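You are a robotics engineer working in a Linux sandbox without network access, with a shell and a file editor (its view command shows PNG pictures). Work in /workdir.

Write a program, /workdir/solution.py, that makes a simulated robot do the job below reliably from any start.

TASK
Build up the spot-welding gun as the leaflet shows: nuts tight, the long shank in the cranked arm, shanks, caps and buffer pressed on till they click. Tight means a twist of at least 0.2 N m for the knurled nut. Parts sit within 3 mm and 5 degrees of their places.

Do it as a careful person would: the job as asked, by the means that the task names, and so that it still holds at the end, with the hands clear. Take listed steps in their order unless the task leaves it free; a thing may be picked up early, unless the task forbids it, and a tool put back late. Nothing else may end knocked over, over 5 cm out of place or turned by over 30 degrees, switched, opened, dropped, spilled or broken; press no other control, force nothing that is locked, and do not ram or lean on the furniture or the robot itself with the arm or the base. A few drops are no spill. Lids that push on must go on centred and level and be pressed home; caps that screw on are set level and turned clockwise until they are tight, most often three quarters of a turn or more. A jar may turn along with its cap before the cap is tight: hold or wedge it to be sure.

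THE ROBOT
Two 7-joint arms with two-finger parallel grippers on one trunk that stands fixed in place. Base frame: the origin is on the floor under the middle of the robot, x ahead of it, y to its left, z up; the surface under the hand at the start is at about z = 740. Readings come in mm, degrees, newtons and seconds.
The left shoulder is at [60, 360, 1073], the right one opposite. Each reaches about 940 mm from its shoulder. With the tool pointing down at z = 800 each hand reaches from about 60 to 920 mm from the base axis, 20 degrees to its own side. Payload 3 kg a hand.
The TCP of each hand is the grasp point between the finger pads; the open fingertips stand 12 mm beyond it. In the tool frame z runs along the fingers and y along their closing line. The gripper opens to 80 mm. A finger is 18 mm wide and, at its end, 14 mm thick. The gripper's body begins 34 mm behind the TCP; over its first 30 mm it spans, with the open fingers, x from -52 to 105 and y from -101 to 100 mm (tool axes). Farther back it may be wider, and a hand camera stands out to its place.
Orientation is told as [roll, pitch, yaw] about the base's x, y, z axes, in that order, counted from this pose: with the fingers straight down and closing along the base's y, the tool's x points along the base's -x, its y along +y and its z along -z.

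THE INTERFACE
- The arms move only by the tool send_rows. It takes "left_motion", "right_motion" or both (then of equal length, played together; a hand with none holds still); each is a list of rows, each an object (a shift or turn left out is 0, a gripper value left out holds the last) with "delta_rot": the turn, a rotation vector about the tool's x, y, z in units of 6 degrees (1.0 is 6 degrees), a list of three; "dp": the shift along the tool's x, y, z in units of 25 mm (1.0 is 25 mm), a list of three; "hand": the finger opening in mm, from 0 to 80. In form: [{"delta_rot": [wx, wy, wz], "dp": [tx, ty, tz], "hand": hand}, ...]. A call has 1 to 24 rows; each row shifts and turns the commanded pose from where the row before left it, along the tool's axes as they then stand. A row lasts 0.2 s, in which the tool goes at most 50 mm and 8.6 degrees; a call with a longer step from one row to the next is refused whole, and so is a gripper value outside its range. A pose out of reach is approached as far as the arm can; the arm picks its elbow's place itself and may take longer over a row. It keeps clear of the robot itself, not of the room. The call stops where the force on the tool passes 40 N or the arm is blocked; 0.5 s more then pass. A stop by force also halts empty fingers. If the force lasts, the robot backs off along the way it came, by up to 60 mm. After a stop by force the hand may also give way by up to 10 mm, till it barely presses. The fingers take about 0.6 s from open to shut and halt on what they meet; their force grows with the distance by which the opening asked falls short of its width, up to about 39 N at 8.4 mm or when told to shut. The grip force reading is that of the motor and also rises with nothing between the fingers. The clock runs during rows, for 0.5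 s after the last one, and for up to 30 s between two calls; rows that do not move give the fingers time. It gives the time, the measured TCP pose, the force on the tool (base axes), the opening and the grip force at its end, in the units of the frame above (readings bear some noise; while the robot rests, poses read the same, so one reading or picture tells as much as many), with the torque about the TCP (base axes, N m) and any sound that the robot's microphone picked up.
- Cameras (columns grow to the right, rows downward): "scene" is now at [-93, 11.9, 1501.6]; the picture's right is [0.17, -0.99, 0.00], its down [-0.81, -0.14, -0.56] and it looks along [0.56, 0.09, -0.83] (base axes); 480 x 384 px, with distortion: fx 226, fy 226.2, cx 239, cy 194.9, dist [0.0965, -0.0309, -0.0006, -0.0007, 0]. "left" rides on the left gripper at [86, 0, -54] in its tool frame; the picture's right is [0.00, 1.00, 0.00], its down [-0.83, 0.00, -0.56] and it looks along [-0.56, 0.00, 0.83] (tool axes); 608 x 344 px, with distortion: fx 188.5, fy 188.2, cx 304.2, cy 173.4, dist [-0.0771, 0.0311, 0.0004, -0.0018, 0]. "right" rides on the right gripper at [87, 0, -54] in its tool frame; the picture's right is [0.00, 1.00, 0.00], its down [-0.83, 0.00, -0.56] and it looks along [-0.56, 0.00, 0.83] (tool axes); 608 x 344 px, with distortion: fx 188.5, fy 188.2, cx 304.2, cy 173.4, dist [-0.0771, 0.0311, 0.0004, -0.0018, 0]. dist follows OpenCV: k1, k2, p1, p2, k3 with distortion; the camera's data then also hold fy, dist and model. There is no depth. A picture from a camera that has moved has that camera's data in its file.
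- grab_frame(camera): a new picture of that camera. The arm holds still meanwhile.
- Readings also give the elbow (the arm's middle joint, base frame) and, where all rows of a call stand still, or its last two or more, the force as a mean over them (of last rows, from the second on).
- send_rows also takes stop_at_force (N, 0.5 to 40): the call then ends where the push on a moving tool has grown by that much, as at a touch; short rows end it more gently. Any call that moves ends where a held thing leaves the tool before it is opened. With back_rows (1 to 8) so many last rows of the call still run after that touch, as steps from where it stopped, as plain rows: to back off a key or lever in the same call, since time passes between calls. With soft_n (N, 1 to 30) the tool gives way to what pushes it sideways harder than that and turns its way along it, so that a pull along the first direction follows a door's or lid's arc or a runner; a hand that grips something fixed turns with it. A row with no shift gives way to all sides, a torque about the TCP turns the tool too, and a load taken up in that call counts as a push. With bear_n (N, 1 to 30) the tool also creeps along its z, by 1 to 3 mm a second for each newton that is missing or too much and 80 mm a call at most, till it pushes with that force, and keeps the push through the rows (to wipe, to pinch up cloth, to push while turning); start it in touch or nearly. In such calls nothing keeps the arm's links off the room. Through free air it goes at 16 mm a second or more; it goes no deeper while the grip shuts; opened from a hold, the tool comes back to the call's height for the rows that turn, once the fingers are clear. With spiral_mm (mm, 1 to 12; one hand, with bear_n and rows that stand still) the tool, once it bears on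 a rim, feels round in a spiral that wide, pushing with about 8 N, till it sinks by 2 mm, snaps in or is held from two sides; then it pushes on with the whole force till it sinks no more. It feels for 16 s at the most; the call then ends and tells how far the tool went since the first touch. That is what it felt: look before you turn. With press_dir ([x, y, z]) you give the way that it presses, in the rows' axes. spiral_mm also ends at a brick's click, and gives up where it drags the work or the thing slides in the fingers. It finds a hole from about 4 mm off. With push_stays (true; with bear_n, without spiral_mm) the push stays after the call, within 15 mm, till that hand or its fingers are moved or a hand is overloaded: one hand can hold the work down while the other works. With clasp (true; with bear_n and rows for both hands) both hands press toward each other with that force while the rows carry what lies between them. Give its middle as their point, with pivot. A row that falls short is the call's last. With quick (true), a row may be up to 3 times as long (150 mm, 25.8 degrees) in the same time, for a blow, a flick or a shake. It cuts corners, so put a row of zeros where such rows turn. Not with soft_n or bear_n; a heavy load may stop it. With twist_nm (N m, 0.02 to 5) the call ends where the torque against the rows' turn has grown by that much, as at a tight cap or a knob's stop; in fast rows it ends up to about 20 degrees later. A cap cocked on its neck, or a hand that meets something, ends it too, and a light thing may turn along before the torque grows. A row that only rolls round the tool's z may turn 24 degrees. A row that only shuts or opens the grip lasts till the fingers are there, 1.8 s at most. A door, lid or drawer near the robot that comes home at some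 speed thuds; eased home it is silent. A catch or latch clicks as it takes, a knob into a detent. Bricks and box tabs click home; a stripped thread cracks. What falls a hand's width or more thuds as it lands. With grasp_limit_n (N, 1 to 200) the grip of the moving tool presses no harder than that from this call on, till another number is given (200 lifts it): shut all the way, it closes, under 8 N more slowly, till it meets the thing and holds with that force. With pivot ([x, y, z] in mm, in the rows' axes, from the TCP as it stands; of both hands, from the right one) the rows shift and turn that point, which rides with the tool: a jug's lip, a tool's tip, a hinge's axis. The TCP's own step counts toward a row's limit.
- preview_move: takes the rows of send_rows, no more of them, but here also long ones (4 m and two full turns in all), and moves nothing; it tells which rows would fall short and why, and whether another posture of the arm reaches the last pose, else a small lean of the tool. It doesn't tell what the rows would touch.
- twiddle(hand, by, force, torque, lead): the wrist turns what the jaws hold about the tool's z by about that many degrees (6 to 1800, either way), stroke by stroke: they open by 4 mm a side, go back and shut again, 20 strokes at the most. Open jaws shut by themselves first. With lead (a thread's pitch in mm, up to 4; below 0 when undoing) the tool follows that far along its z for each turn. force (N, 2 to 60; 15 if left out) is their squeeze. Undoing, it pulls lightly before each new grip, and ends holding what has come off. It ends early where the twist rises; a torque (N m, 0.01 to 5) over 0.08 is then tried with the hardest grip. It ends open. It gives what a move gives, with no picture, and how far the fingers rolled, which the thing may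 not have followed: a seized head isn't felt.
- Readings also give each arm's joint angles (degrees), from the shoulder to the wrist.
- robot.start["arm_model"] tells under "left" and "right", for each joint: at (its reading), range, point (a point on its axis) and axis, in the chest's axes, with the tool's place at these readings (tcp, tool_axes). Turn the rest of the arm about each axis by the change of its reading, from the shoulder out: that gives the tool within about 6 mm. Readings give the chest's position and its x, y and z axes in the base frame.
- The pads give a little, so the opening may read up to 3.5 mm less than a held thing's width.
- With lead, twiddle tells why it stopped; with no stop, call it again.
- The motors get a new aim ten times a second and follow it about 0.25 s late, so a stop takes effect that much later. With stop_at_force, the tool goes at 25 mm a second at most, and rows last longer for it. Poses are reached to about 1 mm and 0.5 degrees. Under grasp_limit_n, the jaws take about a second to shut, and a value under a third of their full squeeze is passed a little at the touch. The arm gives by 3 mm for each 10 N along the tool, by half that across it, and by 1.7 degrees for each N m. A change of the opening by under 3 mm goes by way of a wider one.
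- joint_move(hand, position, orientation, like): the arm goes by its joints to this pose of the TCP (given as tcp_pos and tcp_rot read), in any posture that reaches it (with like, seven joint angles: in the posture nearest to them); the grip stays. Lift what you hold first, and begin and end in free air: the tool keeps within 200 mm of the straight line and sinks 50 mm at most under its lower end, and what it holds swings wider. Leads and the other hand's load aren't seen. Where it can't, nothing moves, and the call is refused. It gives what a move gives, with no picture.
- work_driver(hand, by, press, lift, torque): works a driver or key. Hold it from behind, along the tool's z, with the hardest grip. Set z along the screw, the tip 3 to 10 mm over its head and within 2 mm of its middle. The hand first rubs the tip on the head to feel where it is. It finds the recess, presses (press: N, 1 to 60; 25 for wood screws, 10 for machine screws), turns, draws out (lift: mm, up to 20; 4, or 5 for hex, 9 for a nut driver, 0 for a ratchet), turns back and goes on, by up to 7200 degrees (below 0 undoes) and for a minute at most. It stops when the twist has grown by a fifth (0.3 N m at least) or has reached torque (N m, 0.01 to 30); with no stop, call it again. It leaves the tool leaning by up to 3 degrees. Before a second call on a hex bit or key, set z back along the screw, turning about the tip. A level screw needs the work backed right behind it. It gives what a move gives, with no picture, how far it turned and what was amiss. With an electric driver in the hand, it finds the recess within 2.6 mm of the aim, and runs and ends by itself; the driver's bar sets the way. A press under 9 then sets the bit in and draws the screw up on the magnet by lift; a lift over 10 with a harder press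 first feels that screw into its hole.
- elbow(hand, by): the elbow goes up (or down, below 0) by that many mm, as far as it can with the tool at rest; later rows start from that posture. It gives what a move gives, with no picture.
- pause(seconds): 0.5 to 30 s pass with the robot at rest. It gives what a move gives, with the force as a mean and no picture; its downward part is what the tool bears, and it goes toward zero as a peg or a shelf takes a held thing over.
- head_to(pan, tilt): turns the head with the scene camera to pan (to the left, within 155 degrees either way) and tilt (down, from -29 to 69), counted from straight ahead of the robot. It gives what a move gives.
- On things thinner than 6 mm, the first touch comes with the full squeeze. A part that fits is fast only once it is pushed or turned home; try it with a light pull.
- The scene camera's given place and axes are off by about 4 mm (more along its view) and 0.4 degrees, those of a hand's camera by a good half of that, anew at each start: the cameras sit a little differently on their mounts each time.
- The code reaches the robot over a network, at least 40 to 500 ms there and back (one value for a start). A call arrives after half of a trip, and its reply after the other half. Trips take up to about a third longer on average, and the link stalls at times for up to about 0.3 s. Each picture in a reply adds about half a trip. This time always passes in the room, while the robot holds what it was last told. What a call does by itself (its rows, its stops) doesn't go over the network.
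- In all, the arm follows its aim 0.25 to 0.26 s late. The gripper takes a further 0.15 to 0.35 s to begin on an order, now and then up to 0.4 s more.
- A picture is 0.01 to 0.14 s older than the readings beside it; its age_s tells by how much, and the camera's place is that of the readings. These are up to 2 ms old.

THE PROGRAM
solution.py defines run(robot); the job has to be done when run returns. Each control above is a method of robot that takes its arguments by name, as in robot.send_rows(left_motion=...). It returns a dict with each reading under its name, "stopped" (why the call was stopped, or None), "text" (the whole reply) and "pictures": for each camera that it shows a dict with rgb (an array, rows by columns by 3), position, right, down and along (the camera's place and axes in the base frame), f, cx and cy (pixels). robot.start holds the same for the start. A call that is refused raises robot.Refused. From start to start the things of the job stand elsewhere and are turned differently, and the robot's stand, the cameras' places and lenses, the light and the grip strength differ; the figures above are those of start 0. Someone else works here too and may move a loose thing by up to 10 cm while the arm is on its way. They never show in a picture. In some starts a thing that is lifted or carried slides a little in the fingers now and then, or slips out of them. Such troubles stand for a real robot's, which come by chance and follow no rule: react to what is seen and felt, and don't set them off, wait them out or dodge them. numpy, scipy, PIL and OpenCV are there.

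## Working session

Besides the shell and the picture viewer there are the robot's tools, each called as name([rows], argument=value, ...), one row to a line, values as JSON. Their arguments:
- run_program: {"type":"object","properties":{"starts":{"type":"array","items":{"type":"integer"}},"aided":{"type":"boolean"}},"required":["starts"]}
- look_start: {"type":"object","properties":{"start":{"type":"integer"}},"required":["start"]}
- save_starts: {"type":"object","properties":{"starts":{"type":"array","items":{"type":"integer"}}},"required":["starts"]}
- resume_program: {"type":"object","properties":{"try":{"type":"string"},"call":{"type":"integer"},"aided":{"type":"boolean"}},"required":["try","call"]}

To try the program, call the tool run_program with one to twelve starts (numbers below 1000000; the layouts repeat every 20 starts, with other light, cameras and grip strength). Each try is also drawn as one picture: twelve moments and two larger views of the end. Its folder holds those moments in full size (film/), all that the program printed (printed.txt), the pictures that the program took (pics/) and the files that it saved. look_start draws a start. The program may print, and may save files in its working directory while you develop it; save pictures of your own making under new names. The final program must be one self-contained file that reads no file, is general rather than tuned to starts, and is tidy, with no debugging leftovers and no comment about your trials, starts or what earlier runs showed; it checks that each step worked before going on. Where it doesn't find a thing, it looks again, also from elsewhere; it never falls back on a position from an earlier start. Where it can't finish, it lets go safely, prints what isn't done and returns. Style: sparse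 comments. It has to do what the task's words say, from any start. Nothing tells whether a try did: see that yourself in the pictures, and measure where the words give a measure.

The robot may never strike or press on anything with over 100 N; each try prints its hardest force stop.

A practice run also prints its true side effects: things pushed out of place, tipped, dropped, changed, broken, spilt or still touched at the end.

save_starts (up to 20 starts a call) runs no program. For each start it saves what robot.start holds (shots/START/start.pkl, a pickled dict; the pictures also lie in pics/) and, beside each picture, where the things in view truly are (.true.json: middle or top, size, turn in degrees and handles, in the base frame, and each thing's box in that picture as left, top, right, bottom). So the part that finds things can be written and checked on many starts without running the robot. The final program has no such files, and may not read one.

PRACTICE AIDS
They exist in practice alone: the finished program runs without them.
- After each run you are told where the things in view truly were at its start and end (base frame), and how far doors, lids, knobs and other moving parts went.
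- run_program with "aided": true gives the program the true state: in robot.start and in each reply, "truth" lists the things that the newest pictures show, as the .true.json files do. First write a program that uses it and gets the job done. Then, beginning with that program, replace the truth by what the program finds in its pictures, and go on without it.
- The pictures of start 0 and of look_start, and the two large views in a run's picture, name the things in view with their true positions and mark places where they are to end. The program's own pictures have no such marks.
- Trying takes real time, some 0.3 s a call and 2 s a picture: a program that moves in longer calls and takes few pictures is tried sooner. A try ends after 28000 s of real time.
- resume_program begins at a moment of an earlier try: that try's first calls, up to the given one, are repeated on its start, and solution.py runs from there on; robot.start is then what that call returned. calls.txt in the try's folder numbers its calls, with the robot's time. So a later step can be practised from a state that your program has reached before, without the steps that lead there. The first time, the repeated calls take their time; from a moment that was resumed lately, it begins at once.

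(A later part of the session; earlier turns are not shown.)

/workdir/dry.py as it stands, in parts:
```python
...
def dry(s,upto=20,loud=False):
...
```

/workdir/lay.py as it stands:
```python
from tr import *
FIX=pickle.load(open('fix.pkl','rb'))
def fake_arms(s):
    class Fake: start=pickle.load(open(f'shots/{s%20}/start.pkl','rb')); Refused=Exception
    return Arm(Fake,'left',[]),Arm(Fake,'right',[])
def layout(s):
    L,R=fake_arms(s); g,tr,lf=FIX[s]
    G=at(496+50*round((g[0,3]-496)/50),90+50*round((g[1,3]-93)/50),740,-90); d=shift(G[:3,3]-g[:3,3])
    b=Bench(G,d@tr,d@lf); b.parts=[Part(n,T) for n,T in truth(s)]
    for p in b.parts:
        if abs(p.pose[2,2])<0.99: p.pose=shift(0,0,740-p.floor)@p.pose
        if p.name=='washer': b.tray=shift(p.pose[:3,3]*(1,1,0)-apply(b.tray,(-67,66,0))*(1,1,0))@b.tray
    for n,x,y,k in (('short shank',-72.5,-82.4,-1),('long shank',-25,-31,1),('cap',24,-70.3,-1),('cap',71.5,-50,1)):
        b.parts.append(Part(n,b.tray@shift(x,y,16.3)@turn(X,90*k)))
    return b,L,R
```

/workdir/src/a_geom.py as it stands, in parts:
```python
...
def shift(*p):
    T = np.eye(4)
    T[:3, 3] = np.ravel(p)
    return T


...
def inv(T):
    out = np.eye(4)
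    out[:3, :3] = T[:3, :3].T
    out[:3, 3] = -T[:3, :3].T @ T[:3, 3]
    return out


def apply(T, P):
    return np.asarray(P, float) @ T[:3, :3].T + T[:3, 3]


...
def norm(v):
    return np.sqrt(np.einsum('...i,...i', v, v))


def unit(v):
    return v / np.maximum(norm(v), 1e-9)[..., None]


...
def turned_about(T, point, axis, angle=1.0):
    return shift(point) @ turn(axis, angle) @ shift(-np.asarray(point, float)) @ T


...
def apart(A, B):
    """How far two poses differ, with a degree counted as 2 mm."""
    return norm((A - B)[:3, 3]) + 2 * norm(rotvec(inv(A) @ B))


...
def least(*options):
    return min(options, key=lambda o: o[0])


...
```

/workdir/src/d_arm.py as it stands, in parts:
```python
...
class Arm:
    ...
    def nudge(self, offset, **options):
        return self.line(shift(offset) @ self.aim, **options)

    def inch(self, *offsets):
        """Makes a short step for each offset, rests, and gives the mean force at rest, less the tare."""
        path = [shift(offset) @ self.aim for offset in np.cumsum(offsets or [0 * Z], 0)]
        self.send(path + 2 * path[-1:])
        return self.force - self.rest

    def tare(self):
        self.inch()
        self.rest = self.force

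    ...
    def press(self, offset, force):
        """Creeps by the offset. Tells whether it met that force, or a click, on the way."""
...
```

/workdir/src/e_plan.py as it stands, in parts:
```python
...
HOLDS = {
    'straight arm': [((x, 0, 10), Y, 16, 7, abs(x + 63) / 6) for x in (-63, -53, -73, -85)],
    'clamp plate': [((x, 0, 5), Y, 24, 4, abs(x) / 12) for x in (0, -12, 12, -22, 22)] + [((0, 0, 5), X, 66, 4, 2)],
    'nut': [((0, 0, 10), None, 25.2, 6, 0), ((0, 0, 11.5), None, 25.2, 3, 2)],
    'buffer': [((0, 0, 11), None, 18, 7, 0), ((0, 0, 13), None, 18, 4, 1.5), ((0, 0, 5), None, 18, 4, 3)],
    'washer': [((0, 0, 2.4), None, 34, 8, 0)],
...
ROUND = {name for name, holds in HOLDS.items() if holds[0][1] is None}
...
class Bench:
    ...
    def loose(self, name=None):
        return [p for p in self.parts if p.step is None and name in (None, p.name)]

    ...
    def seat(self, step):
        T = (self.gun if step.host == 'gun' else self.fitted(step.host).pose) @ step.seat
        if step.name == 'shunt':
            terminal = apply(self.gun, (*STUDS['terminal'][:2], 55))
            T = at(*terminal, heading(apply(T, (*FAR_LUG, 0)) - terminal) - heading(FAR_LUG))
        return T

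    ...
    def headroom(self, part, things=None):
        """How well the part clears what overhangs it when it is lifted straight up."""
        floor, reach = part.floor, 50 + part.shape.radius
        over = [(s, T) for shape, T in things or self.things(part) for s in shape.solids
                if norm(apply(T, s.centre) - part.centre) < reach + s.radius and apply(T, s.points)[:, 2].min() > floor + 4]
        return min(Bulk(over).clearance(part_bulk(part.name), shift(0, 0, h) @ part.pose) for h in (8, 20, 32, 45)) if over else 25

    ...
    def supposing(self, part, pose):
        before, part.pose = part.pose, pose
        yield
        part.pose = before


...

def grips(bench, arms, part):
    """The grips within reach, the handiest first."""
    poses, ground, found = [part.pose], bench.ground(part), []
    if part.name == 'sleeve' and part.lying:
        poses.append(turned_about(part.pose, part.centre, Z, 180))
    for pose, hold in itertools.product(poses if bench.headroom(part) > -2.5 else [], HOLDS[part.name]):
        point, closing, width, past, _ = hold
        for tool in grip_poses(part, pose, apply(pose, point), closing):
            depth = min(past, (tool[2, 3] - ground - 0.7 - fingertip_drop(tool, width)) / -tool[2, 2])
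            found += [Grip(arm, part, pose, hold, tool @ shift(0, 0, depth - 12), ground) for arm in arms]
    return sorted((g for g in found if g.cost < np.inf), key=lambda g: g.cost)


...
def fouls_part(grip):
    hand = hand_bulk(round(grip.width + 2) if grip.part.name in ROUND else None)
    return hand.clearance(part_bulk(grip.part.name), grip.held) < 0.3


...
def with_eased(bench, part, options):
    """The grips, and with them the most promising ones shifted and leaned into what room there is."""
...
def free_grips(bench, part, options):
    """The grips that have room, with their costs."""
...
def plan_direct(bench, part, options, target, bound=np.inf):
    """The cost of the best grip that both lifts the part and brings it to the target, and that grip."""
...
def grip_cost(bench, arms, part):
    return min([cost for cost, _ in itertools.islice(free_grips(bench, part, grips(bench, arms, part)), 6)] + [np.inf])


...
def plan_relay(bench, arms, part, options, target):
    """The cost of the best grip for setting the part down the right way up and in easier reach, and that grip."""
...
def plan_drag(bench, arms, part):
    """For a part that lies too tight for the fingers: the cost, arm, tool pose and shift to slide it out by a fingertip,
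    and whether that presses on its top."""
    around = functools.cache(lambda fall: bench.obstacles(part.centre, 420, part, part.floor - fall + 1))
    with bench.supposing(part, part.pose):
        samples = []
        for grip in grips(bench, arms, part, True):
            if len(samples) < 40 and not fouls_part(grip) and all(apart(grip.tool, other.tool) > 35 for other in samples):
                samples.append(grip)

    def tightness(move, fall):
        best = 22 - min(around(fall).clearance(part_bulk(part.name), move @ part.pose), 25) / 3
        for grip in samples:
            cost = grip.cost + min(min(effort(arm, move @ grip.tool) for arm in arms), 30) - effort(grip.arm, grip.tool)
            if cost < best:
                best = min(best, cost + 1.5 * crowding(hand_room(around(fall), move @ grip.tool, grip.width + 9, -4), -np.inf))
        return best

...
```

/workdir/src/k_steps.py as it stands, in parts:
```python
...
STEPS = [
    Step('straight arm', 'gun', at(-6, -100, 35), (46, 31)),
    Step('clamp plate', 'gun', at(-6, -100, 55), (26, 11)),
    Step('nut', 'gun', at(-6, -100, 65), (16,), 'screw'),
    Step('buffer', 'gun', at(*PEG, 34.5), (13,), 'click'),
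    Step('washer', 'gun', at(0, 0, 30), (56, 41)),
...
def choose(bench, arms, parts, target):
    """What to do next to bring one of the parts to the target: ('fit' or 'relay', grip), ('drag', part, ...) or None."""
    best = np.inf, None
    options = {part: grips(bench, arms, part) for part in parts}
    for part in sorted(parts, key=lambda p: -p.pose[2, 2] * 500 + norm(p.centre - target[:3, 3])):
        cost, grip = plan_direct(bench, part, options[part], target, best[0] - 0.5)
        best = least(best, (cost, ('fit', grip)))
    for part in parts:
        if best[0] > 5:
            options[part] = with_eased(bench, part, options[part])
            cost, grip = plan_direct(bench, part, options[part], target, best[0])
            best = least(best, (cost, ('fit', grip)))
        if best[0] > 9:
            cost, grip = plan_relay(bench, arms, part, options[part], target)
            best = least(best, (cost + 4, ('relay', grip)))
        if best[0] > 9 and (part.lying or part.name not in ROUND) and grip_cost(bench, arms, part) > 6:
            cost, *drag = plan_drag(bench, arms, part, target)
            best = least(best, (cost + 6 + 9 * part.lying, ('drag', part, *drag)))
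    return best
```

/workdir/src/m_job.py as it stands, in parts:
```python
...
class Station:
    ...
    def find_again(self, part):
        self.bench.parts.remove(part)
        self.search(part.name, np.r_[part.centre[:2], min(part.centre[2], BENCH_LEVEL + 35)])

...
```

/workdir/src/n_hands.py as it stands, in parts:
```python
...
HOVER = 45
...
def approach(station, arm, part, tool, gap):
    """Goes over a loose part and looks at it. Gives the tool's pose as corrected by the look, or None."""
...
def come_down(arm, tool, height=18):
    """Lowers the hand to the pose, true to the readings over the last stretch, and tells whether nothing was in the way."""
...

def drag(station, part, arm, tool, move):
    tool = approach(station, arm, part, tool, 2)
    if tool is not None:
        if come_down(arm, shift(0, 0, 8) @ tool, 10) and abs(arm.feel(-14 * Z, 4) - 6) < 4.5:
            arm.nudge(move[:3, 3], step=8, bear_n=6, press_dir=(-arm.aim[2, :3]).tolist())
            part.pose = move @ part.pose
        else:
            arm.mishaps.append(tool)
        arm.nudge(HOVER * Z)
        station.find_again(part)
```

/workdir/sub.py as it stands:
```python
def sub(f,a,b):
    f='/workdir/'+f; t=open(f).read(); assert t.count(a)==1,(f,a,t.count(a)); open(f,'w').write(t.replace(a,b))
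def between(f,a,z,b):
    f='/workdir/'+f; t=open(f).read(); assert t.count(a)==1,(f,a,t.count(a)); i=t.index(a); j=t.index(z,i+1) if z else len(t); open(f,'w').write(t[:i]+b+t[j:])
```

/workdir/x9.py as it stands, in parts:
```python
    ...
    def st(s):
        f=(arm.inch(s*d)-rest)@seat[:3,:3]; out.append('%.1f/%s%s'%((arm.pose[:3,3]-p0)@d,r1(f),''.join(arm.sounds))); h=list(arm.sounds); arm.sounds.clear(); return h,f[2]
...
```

```bash
cd /workdir && cat hook.py fake.py dry.py
```

```text
import pickle,time,traceback,sys
np.set_printoptions(precision=1,suppress=True,linewidth=170)
LOG=open('log.txt','w'); T0=time.time(); SP=[None]; ITEMS={}; QUIET=[0]
def log(*a): print(*a,file=LOG,flush=True)
def r1(v): return str(np.round(np.asarray(v,float),1).tolist()).replace(', ',' ')
class Spy:
    def __init__(s,r): s.r=r; s.start=r.start; s.Refused=r.Refused; s.n=0; s.pics=0; s.clock=0; SP[0]=s
    def __getattr__(s,name):
        def f(**k):
            o=getattr(s.r,name)(**k); s.n+=1
            if name!='grab_frame':
                h=k.get('hand') or ('left' if 'left_motion' in k else 'right'); s.clock=o['clock']
                extra={a:str(b)[:200] for a,b in o.items() if not a.startswith(('left','right','chest','head','text','pictures','clock','stops so','truth','stopped in','arm_model')) and b}
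                extra.update({a:str(b)[:200] for a,b in o.items() if a.startswith(('the left','the right')) and b})
                log(f"    [{s.n}] {h[0]} {name if name!='send_rows' else len(k[h+'_motion'])} {({a:b for a,b in k.items() if 'motion' not in a and a not in('hand','press_dir')}) or ''} t{o['clock']} {o[h+'_tcp_pos']} r{o[h+'_tcp_rot']} F{o[h+'_force']} M{o[h+'_moment']} gap {o[h+'_finger_gap']} gf {o[h+'_gripper_force']} q{[round(q) for q in o[h+'_joint angles']]} {extra or ''}".replace(', ',' '))
            else: s.last=o['pictures'][k['camera']]; s.truth=o.get('truth') or []; s.truth=s.truth.get('things',[]) if isinstance(s.truth,dict) else s.truth
            if name=='grab_frame' and k['camera']=='scene': pickle.dump(s.last,open(f'scene{s.n}.pkl','wb'))
            return o
        return f
_look=Arm.look
def look(self):
    v=_look(self); r=self.robot; r.pics+=1; v.number=r.pics; log(f'    [{r.n}] pic {r.pics} {self.name}')
    pic=dict(r.last); pic['rgb']=cv2.imencode('.jpg',np.asarray(pic['rgb'],np.uint8),[1,97,cv2.IMWRITE_JPEG_SAMPLING_FACTOR,cv2.IMWRITE_JPEG_SAMPLING_FACTOR_444])[1]
    b=ST[0].bench
    pickle.dump(dict(truth=r.truth,pic=pic,arm=self.name,tool=v.tool,gap=self.gap,mount=self.mount,bias=self.bias.copy(),balance=self.balance,bench=state(ST[0]) if b.outline else None),open(f'p{r.pics:03d}.pkl','wb'))
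    return v
Arm.look=look
ST=[None]
def state(st): return dict(gun=st.bench.gun,tray=st.bench.tray,leaflet=st.bench.leaflet,outline=st.bench.outline.points,parts=[(p.name,p.pose,0,p.step is not None) for p in st.bench.parts],arms={a.name:(a.mount,a.bias,a.balance) for a in st.arms},load={a.name:(a.load.part.name,a.load.held) for a in st.arms if a.load})
def wrap_(owner,name,before=None,after=None,quiet=False):
    f=getattr(owner,name) if owner else globals()[name]
    def g(*a,**k):
        c=before(*a,**k) if before else None
        QUIET[0]+=quiet
        try: o=f(*a,**k)
        finally: QUIET[0]-=quiet
        if after: after(o,c,*a,**k)
        return o
    if owner: setattr(owner,name,g)
    else: globals()[name]=g
def desc(g): return '%s%d/%d y%d'%(g.arm.name[0].upper(),np.degrees(np.arcsin(g.tool[2,0])),np.degrees(np.arcsin(g.tool[2,1])),heading(g.tool[:3,1])-90)
def tru(name,T):
    c=apply(T,SHAPES[name].centre); w=name.split()
    ts=[t for t in getattr(SP[0],'truth',[]) if 'centre' in t and all(x in t['name'].split() for x in w)]
    if not ts: return ''
    t=min(ts,key=lambda t:norm(t['centre']-c)); return ' <T%s t%d%s>'%(r1(t['centre']-c),t.get('tilt',0),'' if name in ROUND else ' y%.0f'%wrap(t['yaw']-heading(T[:3,0]),180))
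def pd(p): return '%s %s t%d'%(p.name,r1(p.centre),angle_between(p.pose[:3,2],Z))+tru(p.name,p.pose)
def keep(views,name,T):
    for v in views: ITEMS.setdefault(v.number,[]).append((name,T,v.T))
    pickle.dump(ITEMS,open('items.pkl','wb'))
def _sv(o,c,st): pickle.dump(state(st),open('survey.pkl','wb')); log('SURVEY gun',r1(st.bench.gun[:3,3]),'missing',st.missing(),'cpu',round(time.process_time()))
wrap_(Station,'survey',lambda st:ST.__setitem__(0,st),_sv,True)
wrap_(None,'build',lambda st,s:log(f'STEP {[x is s for x in STEPS].index(True)} {s.name} t{SP[0].clock} pic{SP[0].pics}'))
wrap_(None,'choose',lambda *a:time.process_time(),lambda o,c,*a:a[2] and log(' choose %.1f'%o[0],o[1] and o[1][0],o[1] and (desc(o[1][1])+' '+pd(o[1][1].part) if o[1][0]!='drag' else r1(o[1][4][:2,3])),'%.0fs'%(time.process_time()-c)))
def _rf(o,c,views,name,T,doubt):
    if not QUIET[0]: keep(views,name,o[0]); log('  %s p%d q%.2f off'%(sys._getframe(2).f_code.co_name,views[0].number,o[1]),r1(apply(o[0],SHAPES[name].centre)-apply(T,SHAPES[name].centre)),'%.1f'%rotvec(o[0]@inv(T))[2],tru(name,o[0]))
wrap_(None,'refined',None,_rf)
wrap_(Station,'review',lambda st,*a:list(st.bench.parts),lambda o,c,st,views,*a:log(' !review',len(views),'last p%d'%(views[-1].number if views else 0),'forgot',[pd(p) for p in c if p not in st.bench.parts],'found',[pd(p) for p in st.bench.parts if p not in c],'missing',st.missing()),True)
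wrap_(Station,'search',lambda st,n,p:log(' !search',n,r1(p)))
wrap_(Station,'travel',None,lambda o,c,st,a,g,*x:o or log(' !travel failed',a.name,r1(g[:3,3]),r1(a.pose[:3,3]),a.reply['stopped']))
def _rg(o,c,st,v,name):
    if name!='gun':
        hp=st.bench.fitted(name).pose; h=inv(st.bench.gun)@hp; keep([v],name,hp)
        log('  register p%d'%v.number,'host %s %.1f'%(r1(h[:3,3]),heading(h[:3,0])),tru(name,hp))
wrap_(Station,'register',None,_rg)
wrap_(Station,'unwind',lambda st,a:log(' !unwind',a.name,r1(a.joints)))
def _ch(o,c,st,v,g):
    d=inv(c)@g.held; keep([v],g.part.name,v.tool@g.held); m=norm(apply(g.held,g.part.shape.centre)-apply(c,g.part.shape.centre))
    log(' !hold' if not o or m>1.5 else '  hold','p%d'%v.number,o,r1(apply(g.held,g.part.shape.centre)-apply(c,g.part.shape.centre)),r1(rotvec(g.held@inv(c))),tru(g.part.name,v.tool@g.held))
wrap_(None,'check_hold',lambda st,v,g:g.held,_ch)
wrap_(None,'take',None,lambda o,c,st,g:log('  take gap %.1f/%.1f q%.2f'%(g.arm.gap,g.width,g.quality),tru(g.part.name,g.part.pose)) if o else log(' !take failed'))
wrap_(None,'bring',None,lambda o,c,st,a,s:o[0] is None and log(' !bring failed gap',a.gap))
def _po(o,c,a,s,pose,drop,firm):
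    e=(inv(pose)@a.pose@a.load.held)[:3,3]
    log('  push' if o and not PECK else ' !push' if o else ' !push failed','calls',SP[0].n-c,'at',r1(e),'drop',drop,'misses',' '.join(PECK),a.sounds,'pitch %.0f'%angle_between(a.pose[:3,2],-Z)); PECK.clear(); POSE[0]=None
PECK=[]; POSE=[None]
def _pb(a,s,pose,*x): POSE[0]=pose; return SP[0].n
wrap_(None,'push_on',_pb,_po)
wrap_(None,'next_spot',None,lambda o,c,centre,m:PECK.append(r1(m[-1])))
def _in(o,c,a,*offs):
    if not offs: REST[0]=o
    if POSE[0] is not None and a.load: log('    . at',r1((inv(POSE[0])@a.pose@a.load.held)[:3,3]),'F',r1((o-REST[0])@POSE[0][:3,:3]),a.sounds or '')
REST=[0]
wrap_(Arm,'inch',None,_in)
def _hs(o,c,views,shape,seat,top):
    name=next(n for n in SHAPES if SHAPES[n] is shape)
    if not QUIET[0]: keep(views,name,o[1]); log('  seen' if len(views)==1 else ' !seen',[v.number for v in views],'h%.1f q%.2f'%((inv(seat)@o[1])[2,3],o[0]),tru(name,seat))
wrap_(None,'height_seen',None,_hs)
wrap_(None,'lies_flat',None,lambda o,c,*a:o or log(' !not flat'))
wrap_(None,'press_home',None,lambda o,c,st,p,s:log('  press' if o else ' !press failed',o and o.name,st.sounds))
wrap_(None,'swing_crank',lambda st:SP[0].n,lambda o,c,st:log('  swing calls',SP[0].n-c))
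wrap_(None,'make_fast',None,lambda o,c,st,a,p,s:log('  fast' if o else ' !not fast',st.sounds))
TURN=[]
def _rt(o,c,a,yaw,pace=23,**k):
    if k: TURN.append('%d%s'%(c-a.polar(a.pose)[2],('' if o else '*')+('' if pace>3 else '#%.2f'%a.reply[a.name+'_moment'][2])))
wrap_(None,'roll_to',lambda a,*x,**k:a.polar(a.aim)[2],_rt)
wrap_(None,'tighten',lambda *a:TURN.clear(),lambda o,c,*a:log('  tighten' if o else ' !tighten failed',o and o.name,sum(int(t.split('*')[0].split('#')[0]) for t in TURN),' '.join(TURN[-4:]),len(TURN)))
wrap_(None,'set_down',lambda *a:log(' !set_down'))
_run=run
def run(robot):
    r=Spy(robot)
    try: _run(r)
    except Exception: log(traceback.format_exc()); print(traceback.format_exc()[-600:])
    log(*s)
"a crude stand-in for the robot, to try the program's logic offline: python fake.py START [fault=step ...]"
from dry import *
import os
COL={'bench':(61,70,80),'steel':(120,120,120),'white':(215,215,215),'silver':(165,165,165),'grey':(105,105,105),'black':(30,30,30),'copper':(149,100,74),'brass':(139,120,66),'red':(136,50,50),'green':(55,90,56),None:(45,45,45)}
BOR={'nut':[(0,0,4.9)],'washer':[(0,0,6.8)],'sleeve':[(0,0,6.6)],'large bush':[(0,0,6.4)],'small bush':[(0,0,4.5)],'side plate':[(-32,0,6.5),(32,0,6.5)],'cranked arm':[(0,0,9.6),(8,62,6.5)],'shunt':[(0,0,4.8),(-97.7,85.9,4.8)],'clamp plate':[(-22,0,3.8),(0,0,5),(22,0,3.8)],'straight arm':[(-22,0,3.8),(0,0,5),(22,0,3.8)]}
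BOR={id(SHAPES[k]):v for k,v in BOR.items()}
class Fake:
    class Refused(Exception): pass
    def __init__(s,k,faults):
        s.b,_=bench_for(k); s.start=pickle.load(open(f'/workdir/shots/{k}/start.pkl','rb')); s.state={a:b for a,b in s.start.items() if a!='pictures'}
        s.T={a.name:a.pose for a in fake_arms(k)}; s.C=dict(s.T); s.F={h:0*Z for h in s.T}; s.clicked=False; s.held={}; s.faults=faults; s.turned=0; s.k=0; s.rays={}; s.cam={}; s.rng=np.random.default_rng(k)
        for n in s.T:
            v=View(s.start['pictures'][n]); s.cam[n]=inv(s.T[n])@v.T
    def seat(s): return s.b.seat(STEPS[s.k])
    def over(s,P):
        if s.k>19: return None
        l=(inv(s.seat())@P)[:3,3]
        return l[2] if norm(l[:2])<3 and -12<l[2]<STEPS[s.k].gates[0]+1 else None
    def contact(s,h,T,o):
        "the way out of a contact, in mm"
        p,H=s.held.get(h,(None,None)); st=STEPS[min(s.k,19)]
        if p:
            z=s.over(T@H)
            if z is not None and 'twist_nm' not in o:
                lim=THREAD-s.turned/288 if st.fixing=='screw' else 2.5 if st.fixing=='click' and not s.clicked else 0
                if st.fixing=='click' and not s.clicked and (lim-z)*3.3>(10 if st.name=='cap' else 5): s.clicked=True; s.heard='snap'; lim=0
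                return max(lim-z,0)*s.seat()[:3,2]
            return max(0,739.8-apply(T@H,p.shape.points)[:,2].min())*Z
        if s.state[h+'_finger_gap']<5:
            for q in s.b.parts:
                if q.step and q.step.fixing=='click':
                    L=apply(inv(q.pose)@T,level_grid(-9,9,0,14,12,1).reshape(-1,3).tolist()+level_grid(-9,9,0,14,6,1).reshape(-1,3).tolist()); top=q.shape.points[:,2].max(); L=L[(norm(L[:,:2])<4)&(L[:,2]>top-7)]
                    if len(L) and L[:,2].min()<top: return (top-L[:,2].min())*q.pose[:3,2]
        return 0*Z
    def joint_move(s,hand,position,orientation,like):
        s.T[hand]=s.C[hand]=tool_pose(position,orientation[2]); return s.send_rows(**{hand+'_motion':[{'dp':[0,0,0],'delta_rot':[0,0,0]}]})
    def drop(s,p,d=(0,0,0)):
        t=angle_between(p.pose[:3,2],Z); r=min(RESTS.get(p.name,(0,)),key=lambda r:abs(r-t))
        if p.name in ROUND: p.pose=shift(p.centre*(1,1,0)+(0,0,740)+d)@standing(p.name,(r,heading(p.pose[:3,2])+90))
        else: p.pose=on_bench(p.shape,at(*(p.pose[:3,3]+d),heading(p.pose[:3,0])))
    def fault(s,n):
        if s.faults.get(n)==s.k: s.faults.pop(n); print('FAULT',n); return True
    def send_rows(s,left_motion=None,right_motion=None,**o):
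        h='left' if left_motion else 'right'; rows=left_motion or right_motion; stop=heard=None; assert 0<len(rows)<25
        for r in rows:
            d,w=25*np.array(r['dp']),6*np.array(r['delta_rot'])
            if norm(d)>50 or norm(w)>(24 if norm(w[:2])<1e-3 and norm(d)<1e-3 else 8.6): raise s.Refused(f'row {d} {w}')
        s.heard=None; F0=norm(s.F[h])
        for r in rows:
            d,w=25*np.array(r['dp']),6*np.array(r['delta_rot']); A=s.C[h]; B=A@shift(d)@turn(w); n=int(norm(d))+1; s.state['clock']+=0.2
            for i in range(n):
                s.C[h]=between(A,B,(i+1)/n); out=s.contact(h,s.C[h],o); T=shift(out)@s.C[h]; s.F[h]=3.3*out; p,H=s.held.get(h,(None,None))
                if norm(s.F[h])-F0>o.get('stop_at_force',40): stop='touch'
                if p and norm(d)+norm(w)>0.01:
                    if 'twist_nm' in o:
                        if s.turned>2150+(25 if o['twist_nm']>.2 else 0): stop='twist'; s.turned+=1000*(o['twist_nm']>.2); break
                        s.turned+=w[2]/n
                    p.pose=T@H
                    if T[2,3]>800 and norm(p.centre[:2]-apply(s.b.gun,(0,-20,0))[:2])>210 and norm(d[:2])>5:
                        if s.fault('drop'): s.drop(p,(-15,10,0)); del s.held[h]; s.state[h+'_finger_gap']=0; stop='left'; s.T[h]=T; break
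                    if T[2,3]>800 and norm(d[:2])>5 and s.fault('slide'): s.held[h]=p,shift(0,0,4)@H
                elif not p and s.state[h+'_finger_gap']<5:
                    tip=apply(T,(0,5,12)); q=[q for q in s.b.loose() if q.shape.distance(apply(inv(q.pose),[tip-(0,0,1.5 if 'bear_n' in o else 0)]))[0]<0]
                    if q and 'bear_n' in o: q[0].pose=shift((T-s.T[h])[:3,3])@q[0].pose
                    elif q and T[2,3]<s.T[h][2,3]: stop='touch'; break
                s.T[h]=T
                if stop: break
            if stop: break
            if 'hand' in r:
                g=r['hand']; p,H=s.held.get(h,(None,None)); T=s.T[h]
                if p and g>s.state[h+'_finger_gap']+1:
                    del s.held[h]; z=s.over(p.pose); st=STEPS[s.k]
                    if z is None: s.drop(p)
                    elif st.fixing=='screw' and s.turned<3000: p.pose=s.seat()@shift(0,0,THREAD-s.turned/288)
                    else:
                        p.pose=s.seat(); p.step=st; s.k+=1; s.turned=0; s.clicked=False
                        if s.fault('move'):
                            for q in s.b.loose(STEPS[s.k].name)[:1]: q.pose=shift(-75,-30,0)@q.pose; q.pose=on_bench(q.shape,q.pose,748) if q.floor>742 else q.pose
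                if h not in s.held:
                    g0=s.state[h+'_finger_gap']; s.state[h+'_finger_gap']=g
                    for q in s.b.loose():
                        for pt,_,wd,_,_ in HOLDS[q.name]:
                            l=apply(inv(T)@q.pose,pt)
                            if h not in s.held and g<wd<g0 and abs(l[0])<4 and abs(l[1])<4 and -2<l[2]<13:
                                q.pose=shift(-l[1]*T[:3,1]*(1,1,0))@q.pose; s.held[h]=q,inv(T)@q.pose; s.state[h+'_finger_gap']=wd-0.8
        T=s.T[h]; s.state['clock']=round(s.state['clock']+0.8,1); s.state[h+'_tcp_pos']=T[:3,3].round(1).tolist()
        s.state[h+'_tcp_rot']=Rotation.from_matrix(T[:3,:3]@DOWN[:3,:3].T).as_euler('xyz',True).round(2).tolist()
        if stop: s.T[h]=shift(s.state[h+'_tcp_pos']); s.T[h][:3,:3]=Rotation.from_euler('xyz',s.state[h+'_tcp_rot'],degrees=True).as_matrix()@DOWN[:3,:3]
        if stop: s.C[h]=s.T[h]; s.F[h]=0*Z
        s.state[h+'_force']=s.F[h].round(1).tolist()
        return {**s.state,'stopped':stop,'heard':s.heard}
    def elbow(s,**k): return {**s.state,'stopped':None}
    def grab_frame(s,camera):
        pic=dict(s.start['pictures'][camera]); v=View(pic); things=s.b.things()
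        if camera!='scene':
            v.T=s.T[camera]@s.cam[camera]; things=things+[(hand_shape(round(s.state[camera+'_finger_gap'])+1),s.T[camera])]
            pic.update(position=v.T[:3,3].tolist(),right=v.T[:3,0],down=v.T[:3,1],along=v.T[:3,2])
        if camera not in s.rays: s.rays[camera]=lens_rays(tuple(2*v.size),tuple(2*v.f),tuple(2*v.c+0.5),tuple(v.dist))
        rays=s.rays[camera]; W=rays@v.T[:3,:3].T; depth=(740-v.eye[2])/np.minimum(W[:,2],-.01); P=v.eye+W*depth[:,None]
        lo,hi=s.b.outline.points.min(0),s.b.outline.points.max(0); img=np.where(((P>lo)&(P<hi)).all(1)[:,None],np.array(COL['bench'],'f4'),np.float32(50))
        for shape,T in things:
            S=inv(T)@v.T; c=apply(inv(S),shape.centre); near=np.flatnonzero(rays@c>np.sqrt(max(c@c-shape.radius**2,0))-1e3*(norm(c)<shape.radius)); R=rays[near]@S[:3,:3].T
            for so in shape.solids:
                e=so.entry(S[:3,3],R); k=np.flatnonzero(e<depth[near]); Q=S[:3,3]+R[k]*e[k,None]
                N=so.planes[(so.planes[:,:3]@Q.T+so.planes[:,3:]).argmax(0),:3]; sh=0.75+0.25*(N@T[:3,:3].T@(0.3,0.4,1))
                for x,y,r in BOR.get(id(shape),[]): sh[(norm(Q[:,:2]-(x,y))<r)&(abs(N[:,2])>.9)]*=0.5
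                depth[near[k]]=e[k]; img[near[k]]=sh[:,None]*COL['white' if shape is LEAFLET else so.paint]
        pic['rgb']=img.reshape(v.size[1],v.size[0],3).astype(np.uint8)
        return {'pictures':{camera:pic}}
if __name__=='__main__':
    k=int(sys.argv[1]); r=Fake(k,{a.split('=')[0]:int(a.split('=')[1]) for a in sys.argv[2:]}); d=f'runs/f{k}'; os.system(f'rm -rf {d}'); os.makedirs(d); os.chdir(d)
    ns={}; exec(compile(''.join(open(f).read() for f in sorted(glob.glob('/workdir/src/[a-y]_*.py'))+['/workdir/hook.py']),'/workdir/solution.py','exec'),ns); ns['run'](r); print('fitted',r.k)
from lay import *
import glob
def bench_for(s):
    b,L,R=layout(s); gx,gy=b.gun[:2,3]
    f=glob.glob(f'/workdir/runs/0[01][09]_start{s}/survey.pkl')
    if f:
        d=pickle.load(open(f[-1],'rb'))
        if len(d['parts'])==20:
            b=Bench(d['gun'],d['tray'],d['leaflet']); b.parts=[Part(n,T) for n,T,_,_ in d['parts']]
    b.outline=Solid(box(gx-276,gx+430,gy-620,gy+660,0,2000),edges=False)
    return b,(L,R)
def desc(g): return 'E'*(g.hold[1] is Z)+'%s%d/%d'%(g.arm.name[0].upper(),np.degrees(np.arcsin(g.tool[2,0])),np.degrees(np.arcsin(g.tool[2,1])))
def dry(s,upto=20,loud=False):
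    b,arms=bench_for(s); o=[]; t=time.time()
    for k,st in enumerate(STEPS[:upto]):
        target=b.seat(st)
        for p in b.loose():
            if st.name in HEAVY and p.name!=st.name and b.headroom(p,[(SHAPES[st.name],target)])<4:
                tg=b.gun@shift(0,0,100); c,g=plan_relay(b,arms,p,grips(b,arms,p),tg)
                o.append(f'{k} early {p.name} {c:.1f}')
                if g: p.pose=best_set_down(b,arms,g,g.held,tg,lambda:onward_cost(b,arms,p,tg))[2]
        for tries in range(5):
            ps=b.loose(st.name); t1=time.time()
            c,a=choose(b,arms,ps,target); dt=time.time()-t1; slow=' %.0fs'%dt if dt>5 else ''
            if a is None or c==np.inf: o.append(f'**{k} {st.name} FAIL**'); p=ps[0]; break
            if a[0]=='fit':
                p=a[1].part
                if c>6.5 or loud: o.append(f'{k} {st.name} {c:.1f} {desc(a[1])}{slow}')
                break
            if a[0]=='relay':
                g=a[1]; p=g.part; c2,T,rest=best_set_down(b,arms,g,g.held,target,lambda:onward_cost(b,arms,p,target)); p.pose=rest
                o.append(f'{k} {st.name} relay {c:.1f} {desc(g)} t{angle_between(T[:3,2],Z):.0f}{slow}')
            else:
                p=a[1]; p.pose=a[4]@p.pose; o.append(f'{k} {st.name} drag {c:.1f} {a[2].name[0]} {a[4][:2,3].round().astype(int).tolist()}{slow}')
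        else: o.append('**LOOP**')
        p.pose=target; p.step=st
    print(s,'%.0fs'%(time.time()-t),' | '.join(o),flush=True); return b,arms
if __name__=='__main__':
    for s in sys.argv[1:]: dry(int(s))
```

```bash
cd /workdir && cat lay.py dev.py sub.py lg.py drops.py; ls; ls runs | tail -40
```

```text
from tr import *
FIX=pickle.load(open('fix.pkl','rb'))
def fake_arms(s):
    class Fake: start=pickle.load(open(f'shots/{s%20}/start.pkl','rb')); Refused=Exception
    return Arm(Fake,'left',[]),Arm(Fake,'right',[])
def layout(s):
    L,R=fake_arms(s); g,tr,lf=FIX[s]
    G=at(496+50*round((g[0,3]-496)/50),90+50*round((g[1,3]-93)/50),740,-90); d=shift(G[:3,3]-g[:3,3])
    b=Bench(G,d@tr,d@lf); b.parts=[Part(n,T) for n,T in truth(s)]
    for p in b.parts:
        if abs(p.pose[2,2])<0.99: p.pose=shift(0,0,740-p.floor)@p.pose
        if p.name=='washer': b.tray=shift(p.pose[:3,3]*(1,1,0)-apply(b.tray,(-67,66,0))*(1,1,0))@b.tray
    for n,x,y,k in (('short shank',-72.5,-82.4,-1),('long shank',-25,-31,1),('cap',24,-70.3,-1),('cap',71.5,-50,1)):
        b.parts.append(Part(n,b.tray@shift(x,y,16.3)@turn(X,90*k)))
    return b,L,R
import glob as _g,pickle,json,sys,time
for _f in sorted(_g.glob('/workdir/src/[a-y]_*.py')): exec(compile(open(_f).read(),_f,'exec'))
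from tl import load,save,sheet,zoom,gam,pk,grid
np.set_printoptions(precision=2,suppress=True,linewidth=170)
def overlay(view,items,s=4,box=None,others=(),g=0.7,pad=14):
    pts=[]
    for shape,T in items:
        idx=seen_edges(view,shape,T,others,5000); pts.append(view.project(apply(T,shape.P[idx])))
    allp=np.vstack(pts)
    if box is None:
        if not len(allp): return np.zeros((10,10,3),np.uint8)
        box=np.r_[np.maximum(allp.min(0)-pad,0),np.minimum(allp.max(0)+pad,view.size)].astype(int)
    im=gam(zoom(np.clip(view.img,0,255).astype(np.uint8),s,list(box)),g)
    for k,uv in enumerate(pts):
        for p in (uv-box[:2]+.5)*s-.5: cv2.circle(im,(int(p[0]*8),int(p[1]*8)),8,[(0,255,0),(0,255,255),(255,0,255),(255,255,0)][k%4],-1,cv2.LINE_AA,3)
    return im
def lastrun(): return sorted(_g.glob('/workdir/runs/0*'))[-1].split('/')[-1]
def kept(run,i):
    tag,d,gap,items=pk(run,i); v=View.__new__(View); v.__dict__.update(d); v.img=v.img.astype(np.float32)
    v.masks=[(hand_shape(round(gap)+1),v.tool)]; return tag,v,items
def show(run,ids=None,cols=4,s=3,box=(224,130,384,290),name='v/a.png'):
    ids=ids or range(1,1+len(_g.glob(f'/workdir/runs/{run}/p[0-9]*.pkl'))); ims=[];lab=[]
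    for i in ids:
        tag,v,items=kept(run,i); ims.append(overlay(v,[(SHAPES[n],T) for n,T in items],s,np.array(box))); lab.append(f'{i} {tag}')
    sheet(ims,cols,name,lab)
class FakeArm:
    def __init__(s,n): s.name=n; s.mount=np.eye(4); s.bias=np.zeros(3); s.balance=None
def rec(run,i,raw=False):
    d=pickle.load(open(f'/workdir/runs/{run}/p{i:03d}.pkl','rb')); pic=dict(d['pic']); pic['rgb']=cv2.imdecode(pic['rgb'],1)
    pic['position']=np.array(pic['position'])+d['bias']
    v=View(pic,d['mount']); v.tool=d['tool']; v.gap=d['gap']; v.masks=[(hand_shape(round(d['gap'])+1),v.tool)]; v.hand=d['arm']; v.balance=d['balance']; v.number=i
    return v
def npics(run): return len(_g.glob(f'/workdir/runs/{run}/p[0-9]*.pkl'))
def restore(run,i):
    "the bench as the program knew it at picture i (0: after the survey)"
    d=pickle.load(open(f'/workdir/runs/{run}/survey.pkl','rb')) if not i else pickle.load(open(f'/workdir/runs/{run}/p{i:03d}.pkl','rb'))['bench']
    b=Bench(d['gun'],d['tray'],d['leaflet']); b.outline=Solid(d['outline'],edges=False); b.parts=[]; b.load=d.get('load')
    for n,T,_,f in d['parts']:
        p=Part(n,T); b.parts.append(p)
        if f: p.step=min((s for s in STEPS if s.name==n),key=lambda s:norm((b.gun@({'gun':np.eye(4),'straight arm':STEPS[0].seat,'cranked arm':STEPS[6].seat}[s.host])@s.seat-T)[:3,3]))
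    return b
def shots(run,ids,s=3,cols=4,box=None,name='v/a.png',g=0.7,size=(160,140),plain=False):
    "crops with the poses that the program fitted"
    I=pickle.load(open(f'/workdir/runs/{run}/items.pkl','rb')); ims=[]
    for i in ids:
        v=rec(run,i); it=I.get(i,[])[-2:]
        if it: v.T=it[-1][2]
        c=v.project(apply(it[-1][1],SHAPES[it[-1][0]].centre)) if it else v.size/2
        lo=np.clip(c-np.array(size)/2,0,v.size-size).astype(int); bx=np.array(box) if box else np.r_[lo,lo+size]
        ims.append(overlay(v,[(SHAPES[n],T) for n,T,_ in it],s,bx,g=g) if it and not plain else gam(zoom(np.clip(v.img,0,255).astype(np.uint8),s,list(bx)),g))
    sheet(ims,cols,name,[str(i) for i in ids])
def sub(f,a,b):
    f='/workdir/'+f; t=open(f).read(); assert t.count(a)==1,(f,a,t.count(a)); open(f,'w').write(t.replace(a,b))
def between(f,a,z,b):
    f='/workdir/'+f; t=open(f).read(); assert t.count(a)==1,(f,a,t.count(a)); i=t.index(a); j=t.index(z,i+1) if z else len(t); open(f,'w').write(t[:i]+b+t[j:])
"python lg.py RUNPREFIX [a] : trouble lines only;  python lg.py RUN STEP [v] : one step in full"
import sys,glob,re
fs=sorted(glob.glob(f'/workdir/runs/{sys.argv[1]}*/log.txt'))
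for f in fs:
    L=open(f).read().split('\n'); step=None; shown=None; a=sys.argv[2:]
    if a and a[0][0].isdigit():
        ks=[int(x) for x in a[0].split(',')]
        for l in L:
            if l.startswith('STEP'): step=int(l.split()[1])
            if step in ks and (not l.startswith('    ') or a[1:]==['v'] and l[4]=='[' or a[1:]==['i'] and l[4]=='.'):
                l=re.sub(r"the force on the tool changed by as much as was asked[^\"]*","touch",l).replace("; the commanded pose is now the measured one","")
                print(re.sub(r"'stopped': .stopped in ","",l)[:330])
        continue
    print('==',f.split('/')[-2])
    tb=False
    for l in L:
        if l.startswith('STEP'): step=l
        tb=(tb or l.startswith('Traceback')) and not l.startswith('END')
        if tb: continue
        if l.startswith((' !','SURVEY','END')) or (l.startswith(' choose') and ' fit ' not in l) or (a and not l.startswith(('    ','STEP'))):
            if step!=shown and not l.startswith('END'): print(step); shown=step
            print(l[:230])
    if any(l.startswith('Traceback') for l in L): print('\n'.join([l for l in L if l.strip()][-8:-1]))
    if not any(l.startswith('END') for l in L): print('... at',step)
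from dev import *
import re,os
for f in sorted(_g.glob('runs/01[2-9]*/log.txt')) if (_g:=__import__('glob')) else []:
    run=f.split('/')[1]; L=open(f).read().split('\n'); step=None; pic=0; held=False; t0=0; lifts=0; out=[]
    if not os.path.exists(f'runs/{run}/survey.pkl'): continue
    gun=pickle.load(open(f'runs/{run}/survey.pkl','rb'))['gun']
    for i,l in enumerate(L):
        if l.startswith('STEP'): step=re.sub(r' t[\d.]+ pic.*','',l)[5:]
        m=re.match(r'    \[\d+\] pic (\d+)',l)
        if m: pic=int(m[1])
        m=re.match(r'    \[\d+\] ([lr]) \S+ .*?t([\d.]+) \[([^]]*)\].* gap ([\d.-]+)',l)
        if m: t,pos,gap=float(m[2]),np.array(m[3].split(),float),float(m[4])
        if l.startswith('  take'): held=True; t0=t; p0=pos; g0=gap; lifts+=1
        elif held and m and gap>g0+3: held=False
        elif held and m and gap<g0-5:
            held=False; name=step.split(' ',1)[1]; res=''
            for k in range(pic+1,pic+6):
                try: T=pickle.load(open(f'runs/{run}/p{k:03d}.pkl','rb')).get('truth') or []
                except Exception: break
                ts=[x for x in T if 'centre' in x and all(w in x['name'].split() for w in name.split())]
                if ts:
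                    x=min(ts,key=lambda x:norm(np.array(x['centre'])[:2]-pos[:2])); res=f"p{k} gun{apply(inv(gun),x['centre']).round()} tilt {x['tilt']}"; break
            out.append(f"   {step:16s} +{t-t0:.0f}s moved {norm(pos-p0):.0f} tcp gun{apply(inv(gun),pos).round()} -> {res}")
    print(run,'lifts',lifts); print('\n'.join(out)) if out else 0
__pycache__
acc.py
acc2.py
ba.py
bak
build.sh
c1.py
c2.py
c3.py
cal0.pkl
ch.py
com.py
com2.py
dev.py
drops.py
dry.py
fake.py
fix.pkl
g1.py
g2.py
g3.py
g4.py
g5.py
hook.py
lay.py
lg.py
m.py
o0
o1
pics
plan_view.py
plot.py
post.py
pr.py
prof.out
replay.out
replay.py
runs
shots
solution.py
sp.py
src
start0
sub.py
t.py
tl.py
top.py
tr.py
up.py
v
x1.py
x2.py
x3.py
x4.py
x5.py
x6.py
x7.py
x8.py
x9.py
xh.py
xlib.py
011_start0
011_start1
011_start4
011_start6
012_start12
012_start13
012_start14
012_start15
012_start16
012_start17
012_start18
012_start19
013_start10
013_start12
013_start14
013_start15
013_start17
013_start19
013_start5
013_start9
014_start0
015_start21
015_start22
015_start23
015_start24
015_start25
015_start27
015_start29
015_start30
015_start33
015_start38
015_start39
016_start23
016_start24
016_start30
016_start33
f0
f10
f13
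f2
```

```bash
cd /workdir && cat > /tmp/e1.py <<'EOF'
from sub import *
f='src/e_plan.py'
sub(f,'''def grips(bench, arms, part):
    """The grips within reach, the handiest first."""
    poses, ground, found = [part.pose], bench.ground(part), []
    if part.name == 'sleeve' and part.lying:
        poses.append(turned_about(part.pose, part.centre, Z, 180))
    for pose, hold in itertools.product(poses if bench.headroom(part) > -2.5 else [], HOLDS[part.name]):
''','''def grips(bench, arms, part):
    return grips_in_reach(bench, arms, part) if bench.headroom(part) > -2.5 else []


def grips_in_reach(bench, arms, part):
    """The handiest come first."""
    poses, ground, found = [part.pose], bench.ground(part), []
    if part.name == 'sleeve' and part.lying:
        poses.append(turned_about(part.pose, part.centre, Z, 180))
    for pose, hold in itertools.product(poses, HOLDS[part.name]):
''')
sub(f,'''    with bench.supposing(part, part.pose):
        samples = []
        for grip in grips(bench, arms, part, True):
            if len(samples) < 40 and not fouls_part(grip) and all(apart(grip.tool, other.tool) > 35 for other in samples):
                samples.append(grip)
''','''    samples = []
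    for grip in grips_in_reach(bench, arms, part):
        if len(samples) < 40 and all(apart(grip.tool, other.tool) > 35 for other in samples) and not fouls_part(grip):
            samples.append(grip)
''')
f='src/k_steps.py'
sub(f,'''        if best[0] > 9 and (part.lying or part.name not in ROUND) and grip_cost(bench, arms, part) > 6:
            cost, *drag = plan_drag(bench, arms, part, target)
            best = least(best, (cost + 6 + 9 * part.lying, ('drag', part, *drag)))
''','''        if best[0] > 9 and grip_cost(bench, arms, part) > 6:
            cost, *drag = plan_drag(bench, arms, part)
            best = least(best, (cost + 6 + 6 * (part.name in ROUND), ('drag', part, *drag)))
''')
f='src/n_hands.py'
between(f,'def drag(',None,'''def slide(arm, move, pressing):
    """Goes along the bench, keeping up a light push if it is pressing. Gives the way that it made."""
    arm.tare()
    touched = not pressing or arm.press(-11 * Z, 4)
    start, count = arm.pose[:3, 3], int(norm(move) / 15) + 1
    for _ in range(count if touched else 0):
        if pressing:
            arm.inch(np.clip((arm.inch()[2] - 6) / 4, max(start[2] - 3 - arm.pose[2, 3], -1.5), 3) * Z)
        if not arm.nudge(move / count, step=4, stop_at_force=10):
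            break
    made = (arm.pose[:3, 3] - start) * (1, 1, 0)
    arm.nudge(3 * Z if pressing else -2 * unit(move))
    return made


def drag(station, part, arm, tool, move, pressing):
    """Slides a part with the shut fingers, which press on its top or push it from behind."""
    tool, start = approach(station, arm, part, tool, 2), part.centre
    if tool is not None:
        if come_down(arm, shift(0, 0, 5 * pressing) @ tool, 12):
            part.pose = shift(slide(arm, move, pressing)) @ part.pose
        arm.nudge(HOVER * Z)
        station.find_again(part)
        if any(norm(other.centre - start) < 6 for other in station.bench.loose(part.name)):
            arm.mishaps.append(tool)
''')
f='dry.py'
sub(f,"p=a[1]; p.pose=a[4]@p.pose; o.append(f'{k} {st.name} drag {c:.1f} {a[2].name[0]} {a[4][:2,3].round().astype(int).tolist()}{slow}')",
 "p=a[1]; p.pose=shift(a[4])@p.pose; o.append(f'{k} {st.name} drag {c:.1f} {a[2].name[0]} {a[4][:2].round().astype(int).tolist()} {a[5]}{slow}')")
EOF
PYTHONPATH=. python /tmp/e1.py && cat tr.py | head -20; export OMP_NUM_THREADS=1; (python dry.py 0 1 2 3 4 5 6 7 8 9 > o0 2>&1 &  python dry.py 10 11 12 13 14 15 16 17 18 19 > o1 2>&1; wait); cat o0 o1
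```

```text
from dev import *
TN={'straight copper arm':'straight arm','black clamp plate':'clamp plate','thrust washer':'washer','cranked moving arm':'cranked arm','large pivot bush':'large bush','spacer sleeve':'sleeve','green side plate':'side plate','small link bush':'small bush','link pin':'pin','braided copper shunt':'shunt','knurled nut':'nut','rubber buffer':'buffer'}
def tpose(t):
    n=TN[t['name']]; return n,shift(t['centre'])@turn(Z,t['yaw'])@turn(Y,t['tilt'])@shift(-SHAPES[n].centre)
def truth(s): return [tpose(t) for t in json.load(open(f'shots/{s}/pics/000_scene.true.json'))['things'] if t['name'] in TN]
0 26s 10 side plate drag 8.1 r [-60, 0] True 6s
1 20s 
2 77s 7 large bush relay 39.1 L-3/0 t180 12s | 7 large bush relay 37.5 R51/0 t94 13s | 7 large bush relay 9.5 L31/0 t5 10s | 10 side plate drag 7.6 l [-55, 23] True 6s
3 54s 7 large bush relay 35.7 R-36/0 t94 13s | 7 large bush relay 12.5 L17/10 t17 10s
4 21s 0 early clamp plate 2.5 | 6 cranked arm 6.6 L24/0
5 37s 0 early side plate 0.7 | 7 large bush relay 9.1 L31/0 t5 11s
6 54s 3 buffer drag 19.1 l [17, -2] False 14s | 3 buffer relay 13.3 R-25/0 t17 10s | 10 side plate drag 7.4 l [-42, 42] True 7s | 15 nut 6.8 R45/0
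7 78s 5 sleeve relay 32.5 L-10/-9 t90 18s | 5 sleeve 8.2 L45/0 5s | 8 small bush 10.6 L-27/0 10s | 9 pin 7.0 L14/0 5s | 13 shunt 12.3 L-25/0 | 15 nut relay 11.6 R40/0 t2 6s
8 54s 3 buffer 8.4 L31/0 | 7 large bush drag 16.7 r [92, -77] True 16s | 7 large bush relay 7.5 L-17/0 t3 9s | 10 side plate drag 7.4 l [-60, 0] True 7s
9 31s 0 early nut 0.4 | 10 side plate drag 8.4 r [-83, 34] True 5s
10 51s 0 early nut 0.1 | 7 large bush relay 5.7 R0/0 t0 8s | 10 side plate drag 8.1 r [-60, 0] True 7s | 13 shunt drag 7.0 l [-32, 32] True 6s
11 18s 6 cranked arm 7.3 L24/0
12 19s 0 early side plate 3.6 | 0 straight arm 8.6 L9/0
13 29s 0 early clamp plate 2.1 | 10 side plate drag 7.7 r [-60, 0] True 7s
14 21s 10 side plate 6.6 L33/0
15 19s 6 early side plate 0.2
16 30s 10 side plate drag 7.2 l [-42, 42] True 6s | 13 shunt drag 6.9 l [32, 32] True 6s
17 17s 
18 109s 3 buffer relay 28.4 ER0/-3 t90 16s | 3 buffer relay 8.8 L-31/0 t13 10s | 10 side plate drag 7.2 l [-55, 23] True 7s
19 35s 0 early clamp plate 0.2 | 10 side plate drag 7.4 l [-55, 23] True 7s | 16 short shank relay 11.2 R0/11 t89 8s
```

```bash
cd /workdir && export OMP_NUM_THREADS=1 && cat > /tmp/t1.py <<'EOF'
from dry import *
import dry as D
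for s,k in ((8,7),(6,3)):
    b,arms=dry(s,k); st=STEPS[k]; p=b.loose(st.name)[0]; target=b.seat(st)
    print(s,p.name,'gun',apply(inv(b.gun),p.centre),'tray',apply(inv(b.tray),p.centre),'axis',(inv(b.gun)@p.pose)[:3,2],'floor',p.floor,'gripcost',grip_cost(b,arms,p))
    o=with_eased(b,p,grips(b,arms,p)); print(' direct',plan_direct(b,p,o,target)[0],'relay',plan_relay(b,arms,p,o,target)[0], 'best grip',min([c for c,g in free_grips(b,p,o)]+[99]))
    print(' near',[(q.name,apply(inv(b.gun),q.centre).round()) for q in b.loose() if norm(q.centre-p.centre)<90 and q is not p], 'leaflet',apply(inv(b.leaflet),p.centre))
EOF
PYTHONPATH=. python /tmp/t1.py
```

```text
Traceback (most recent call last):
  File "/tmp/t1.py", line 1, in <module>
    from dry import *
  File "/workdir/dry.py", line 1, in <module>
    from lay import *
  File "/workdir/lay.py", line 1, in <module>
    from tr import *
  File "/workdir/tr.py", line 1, in <module>
    from dev import *
  File "/workdir/dev.py", line 2, in <module>
    for _f in sorted(_g.glob('/workdir/src/[a-y]_*.py')): exec(compile(open(_f).read(),_f,'exec'))
                                                          ~~~~^^^^^^^^^^^^^^^^^^^^^^^^^^^^^^^^^^^^
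  File "/workdir/src/a_geom.py", line 10, in <module>
    import cv2
ModuleNotFoundError: No module named 'cv2'
```

```bash
cd /workdir && export OMP_NUM_THREADS=1 && echo $PYTHONPATH && PYTHONPATH=.:$PYTHONPATH python /tmp/t1.py
```

```text
8 10s 3 buffer 8.4 L31/0
8 large bush gun [188.     1.    11.88] tray [-144.84   50.78   11.88] axis [-0.61 -0.73  0.29] floor 740.0 gripcost 8.57676434932896
 direct inf relay 31.706760075556943 best grip 8.57676434932896
 near [] leaflet [ 147.25 -200.5    11.88]
6 2s 
6 buffer gun [199.13  26.27   9.21] tray [-128.1    54.6     9.21] axis [0.8 0.6 0. ] floor 739.9627788932273 gripcost 6.905259745647205
 direct inf relay 21.115146049567468 best grip 5.608438309944255
 near [('washer', array([260.,  39.,  18.]))] leaflet [ 195.98 -126.9     8.89]
```

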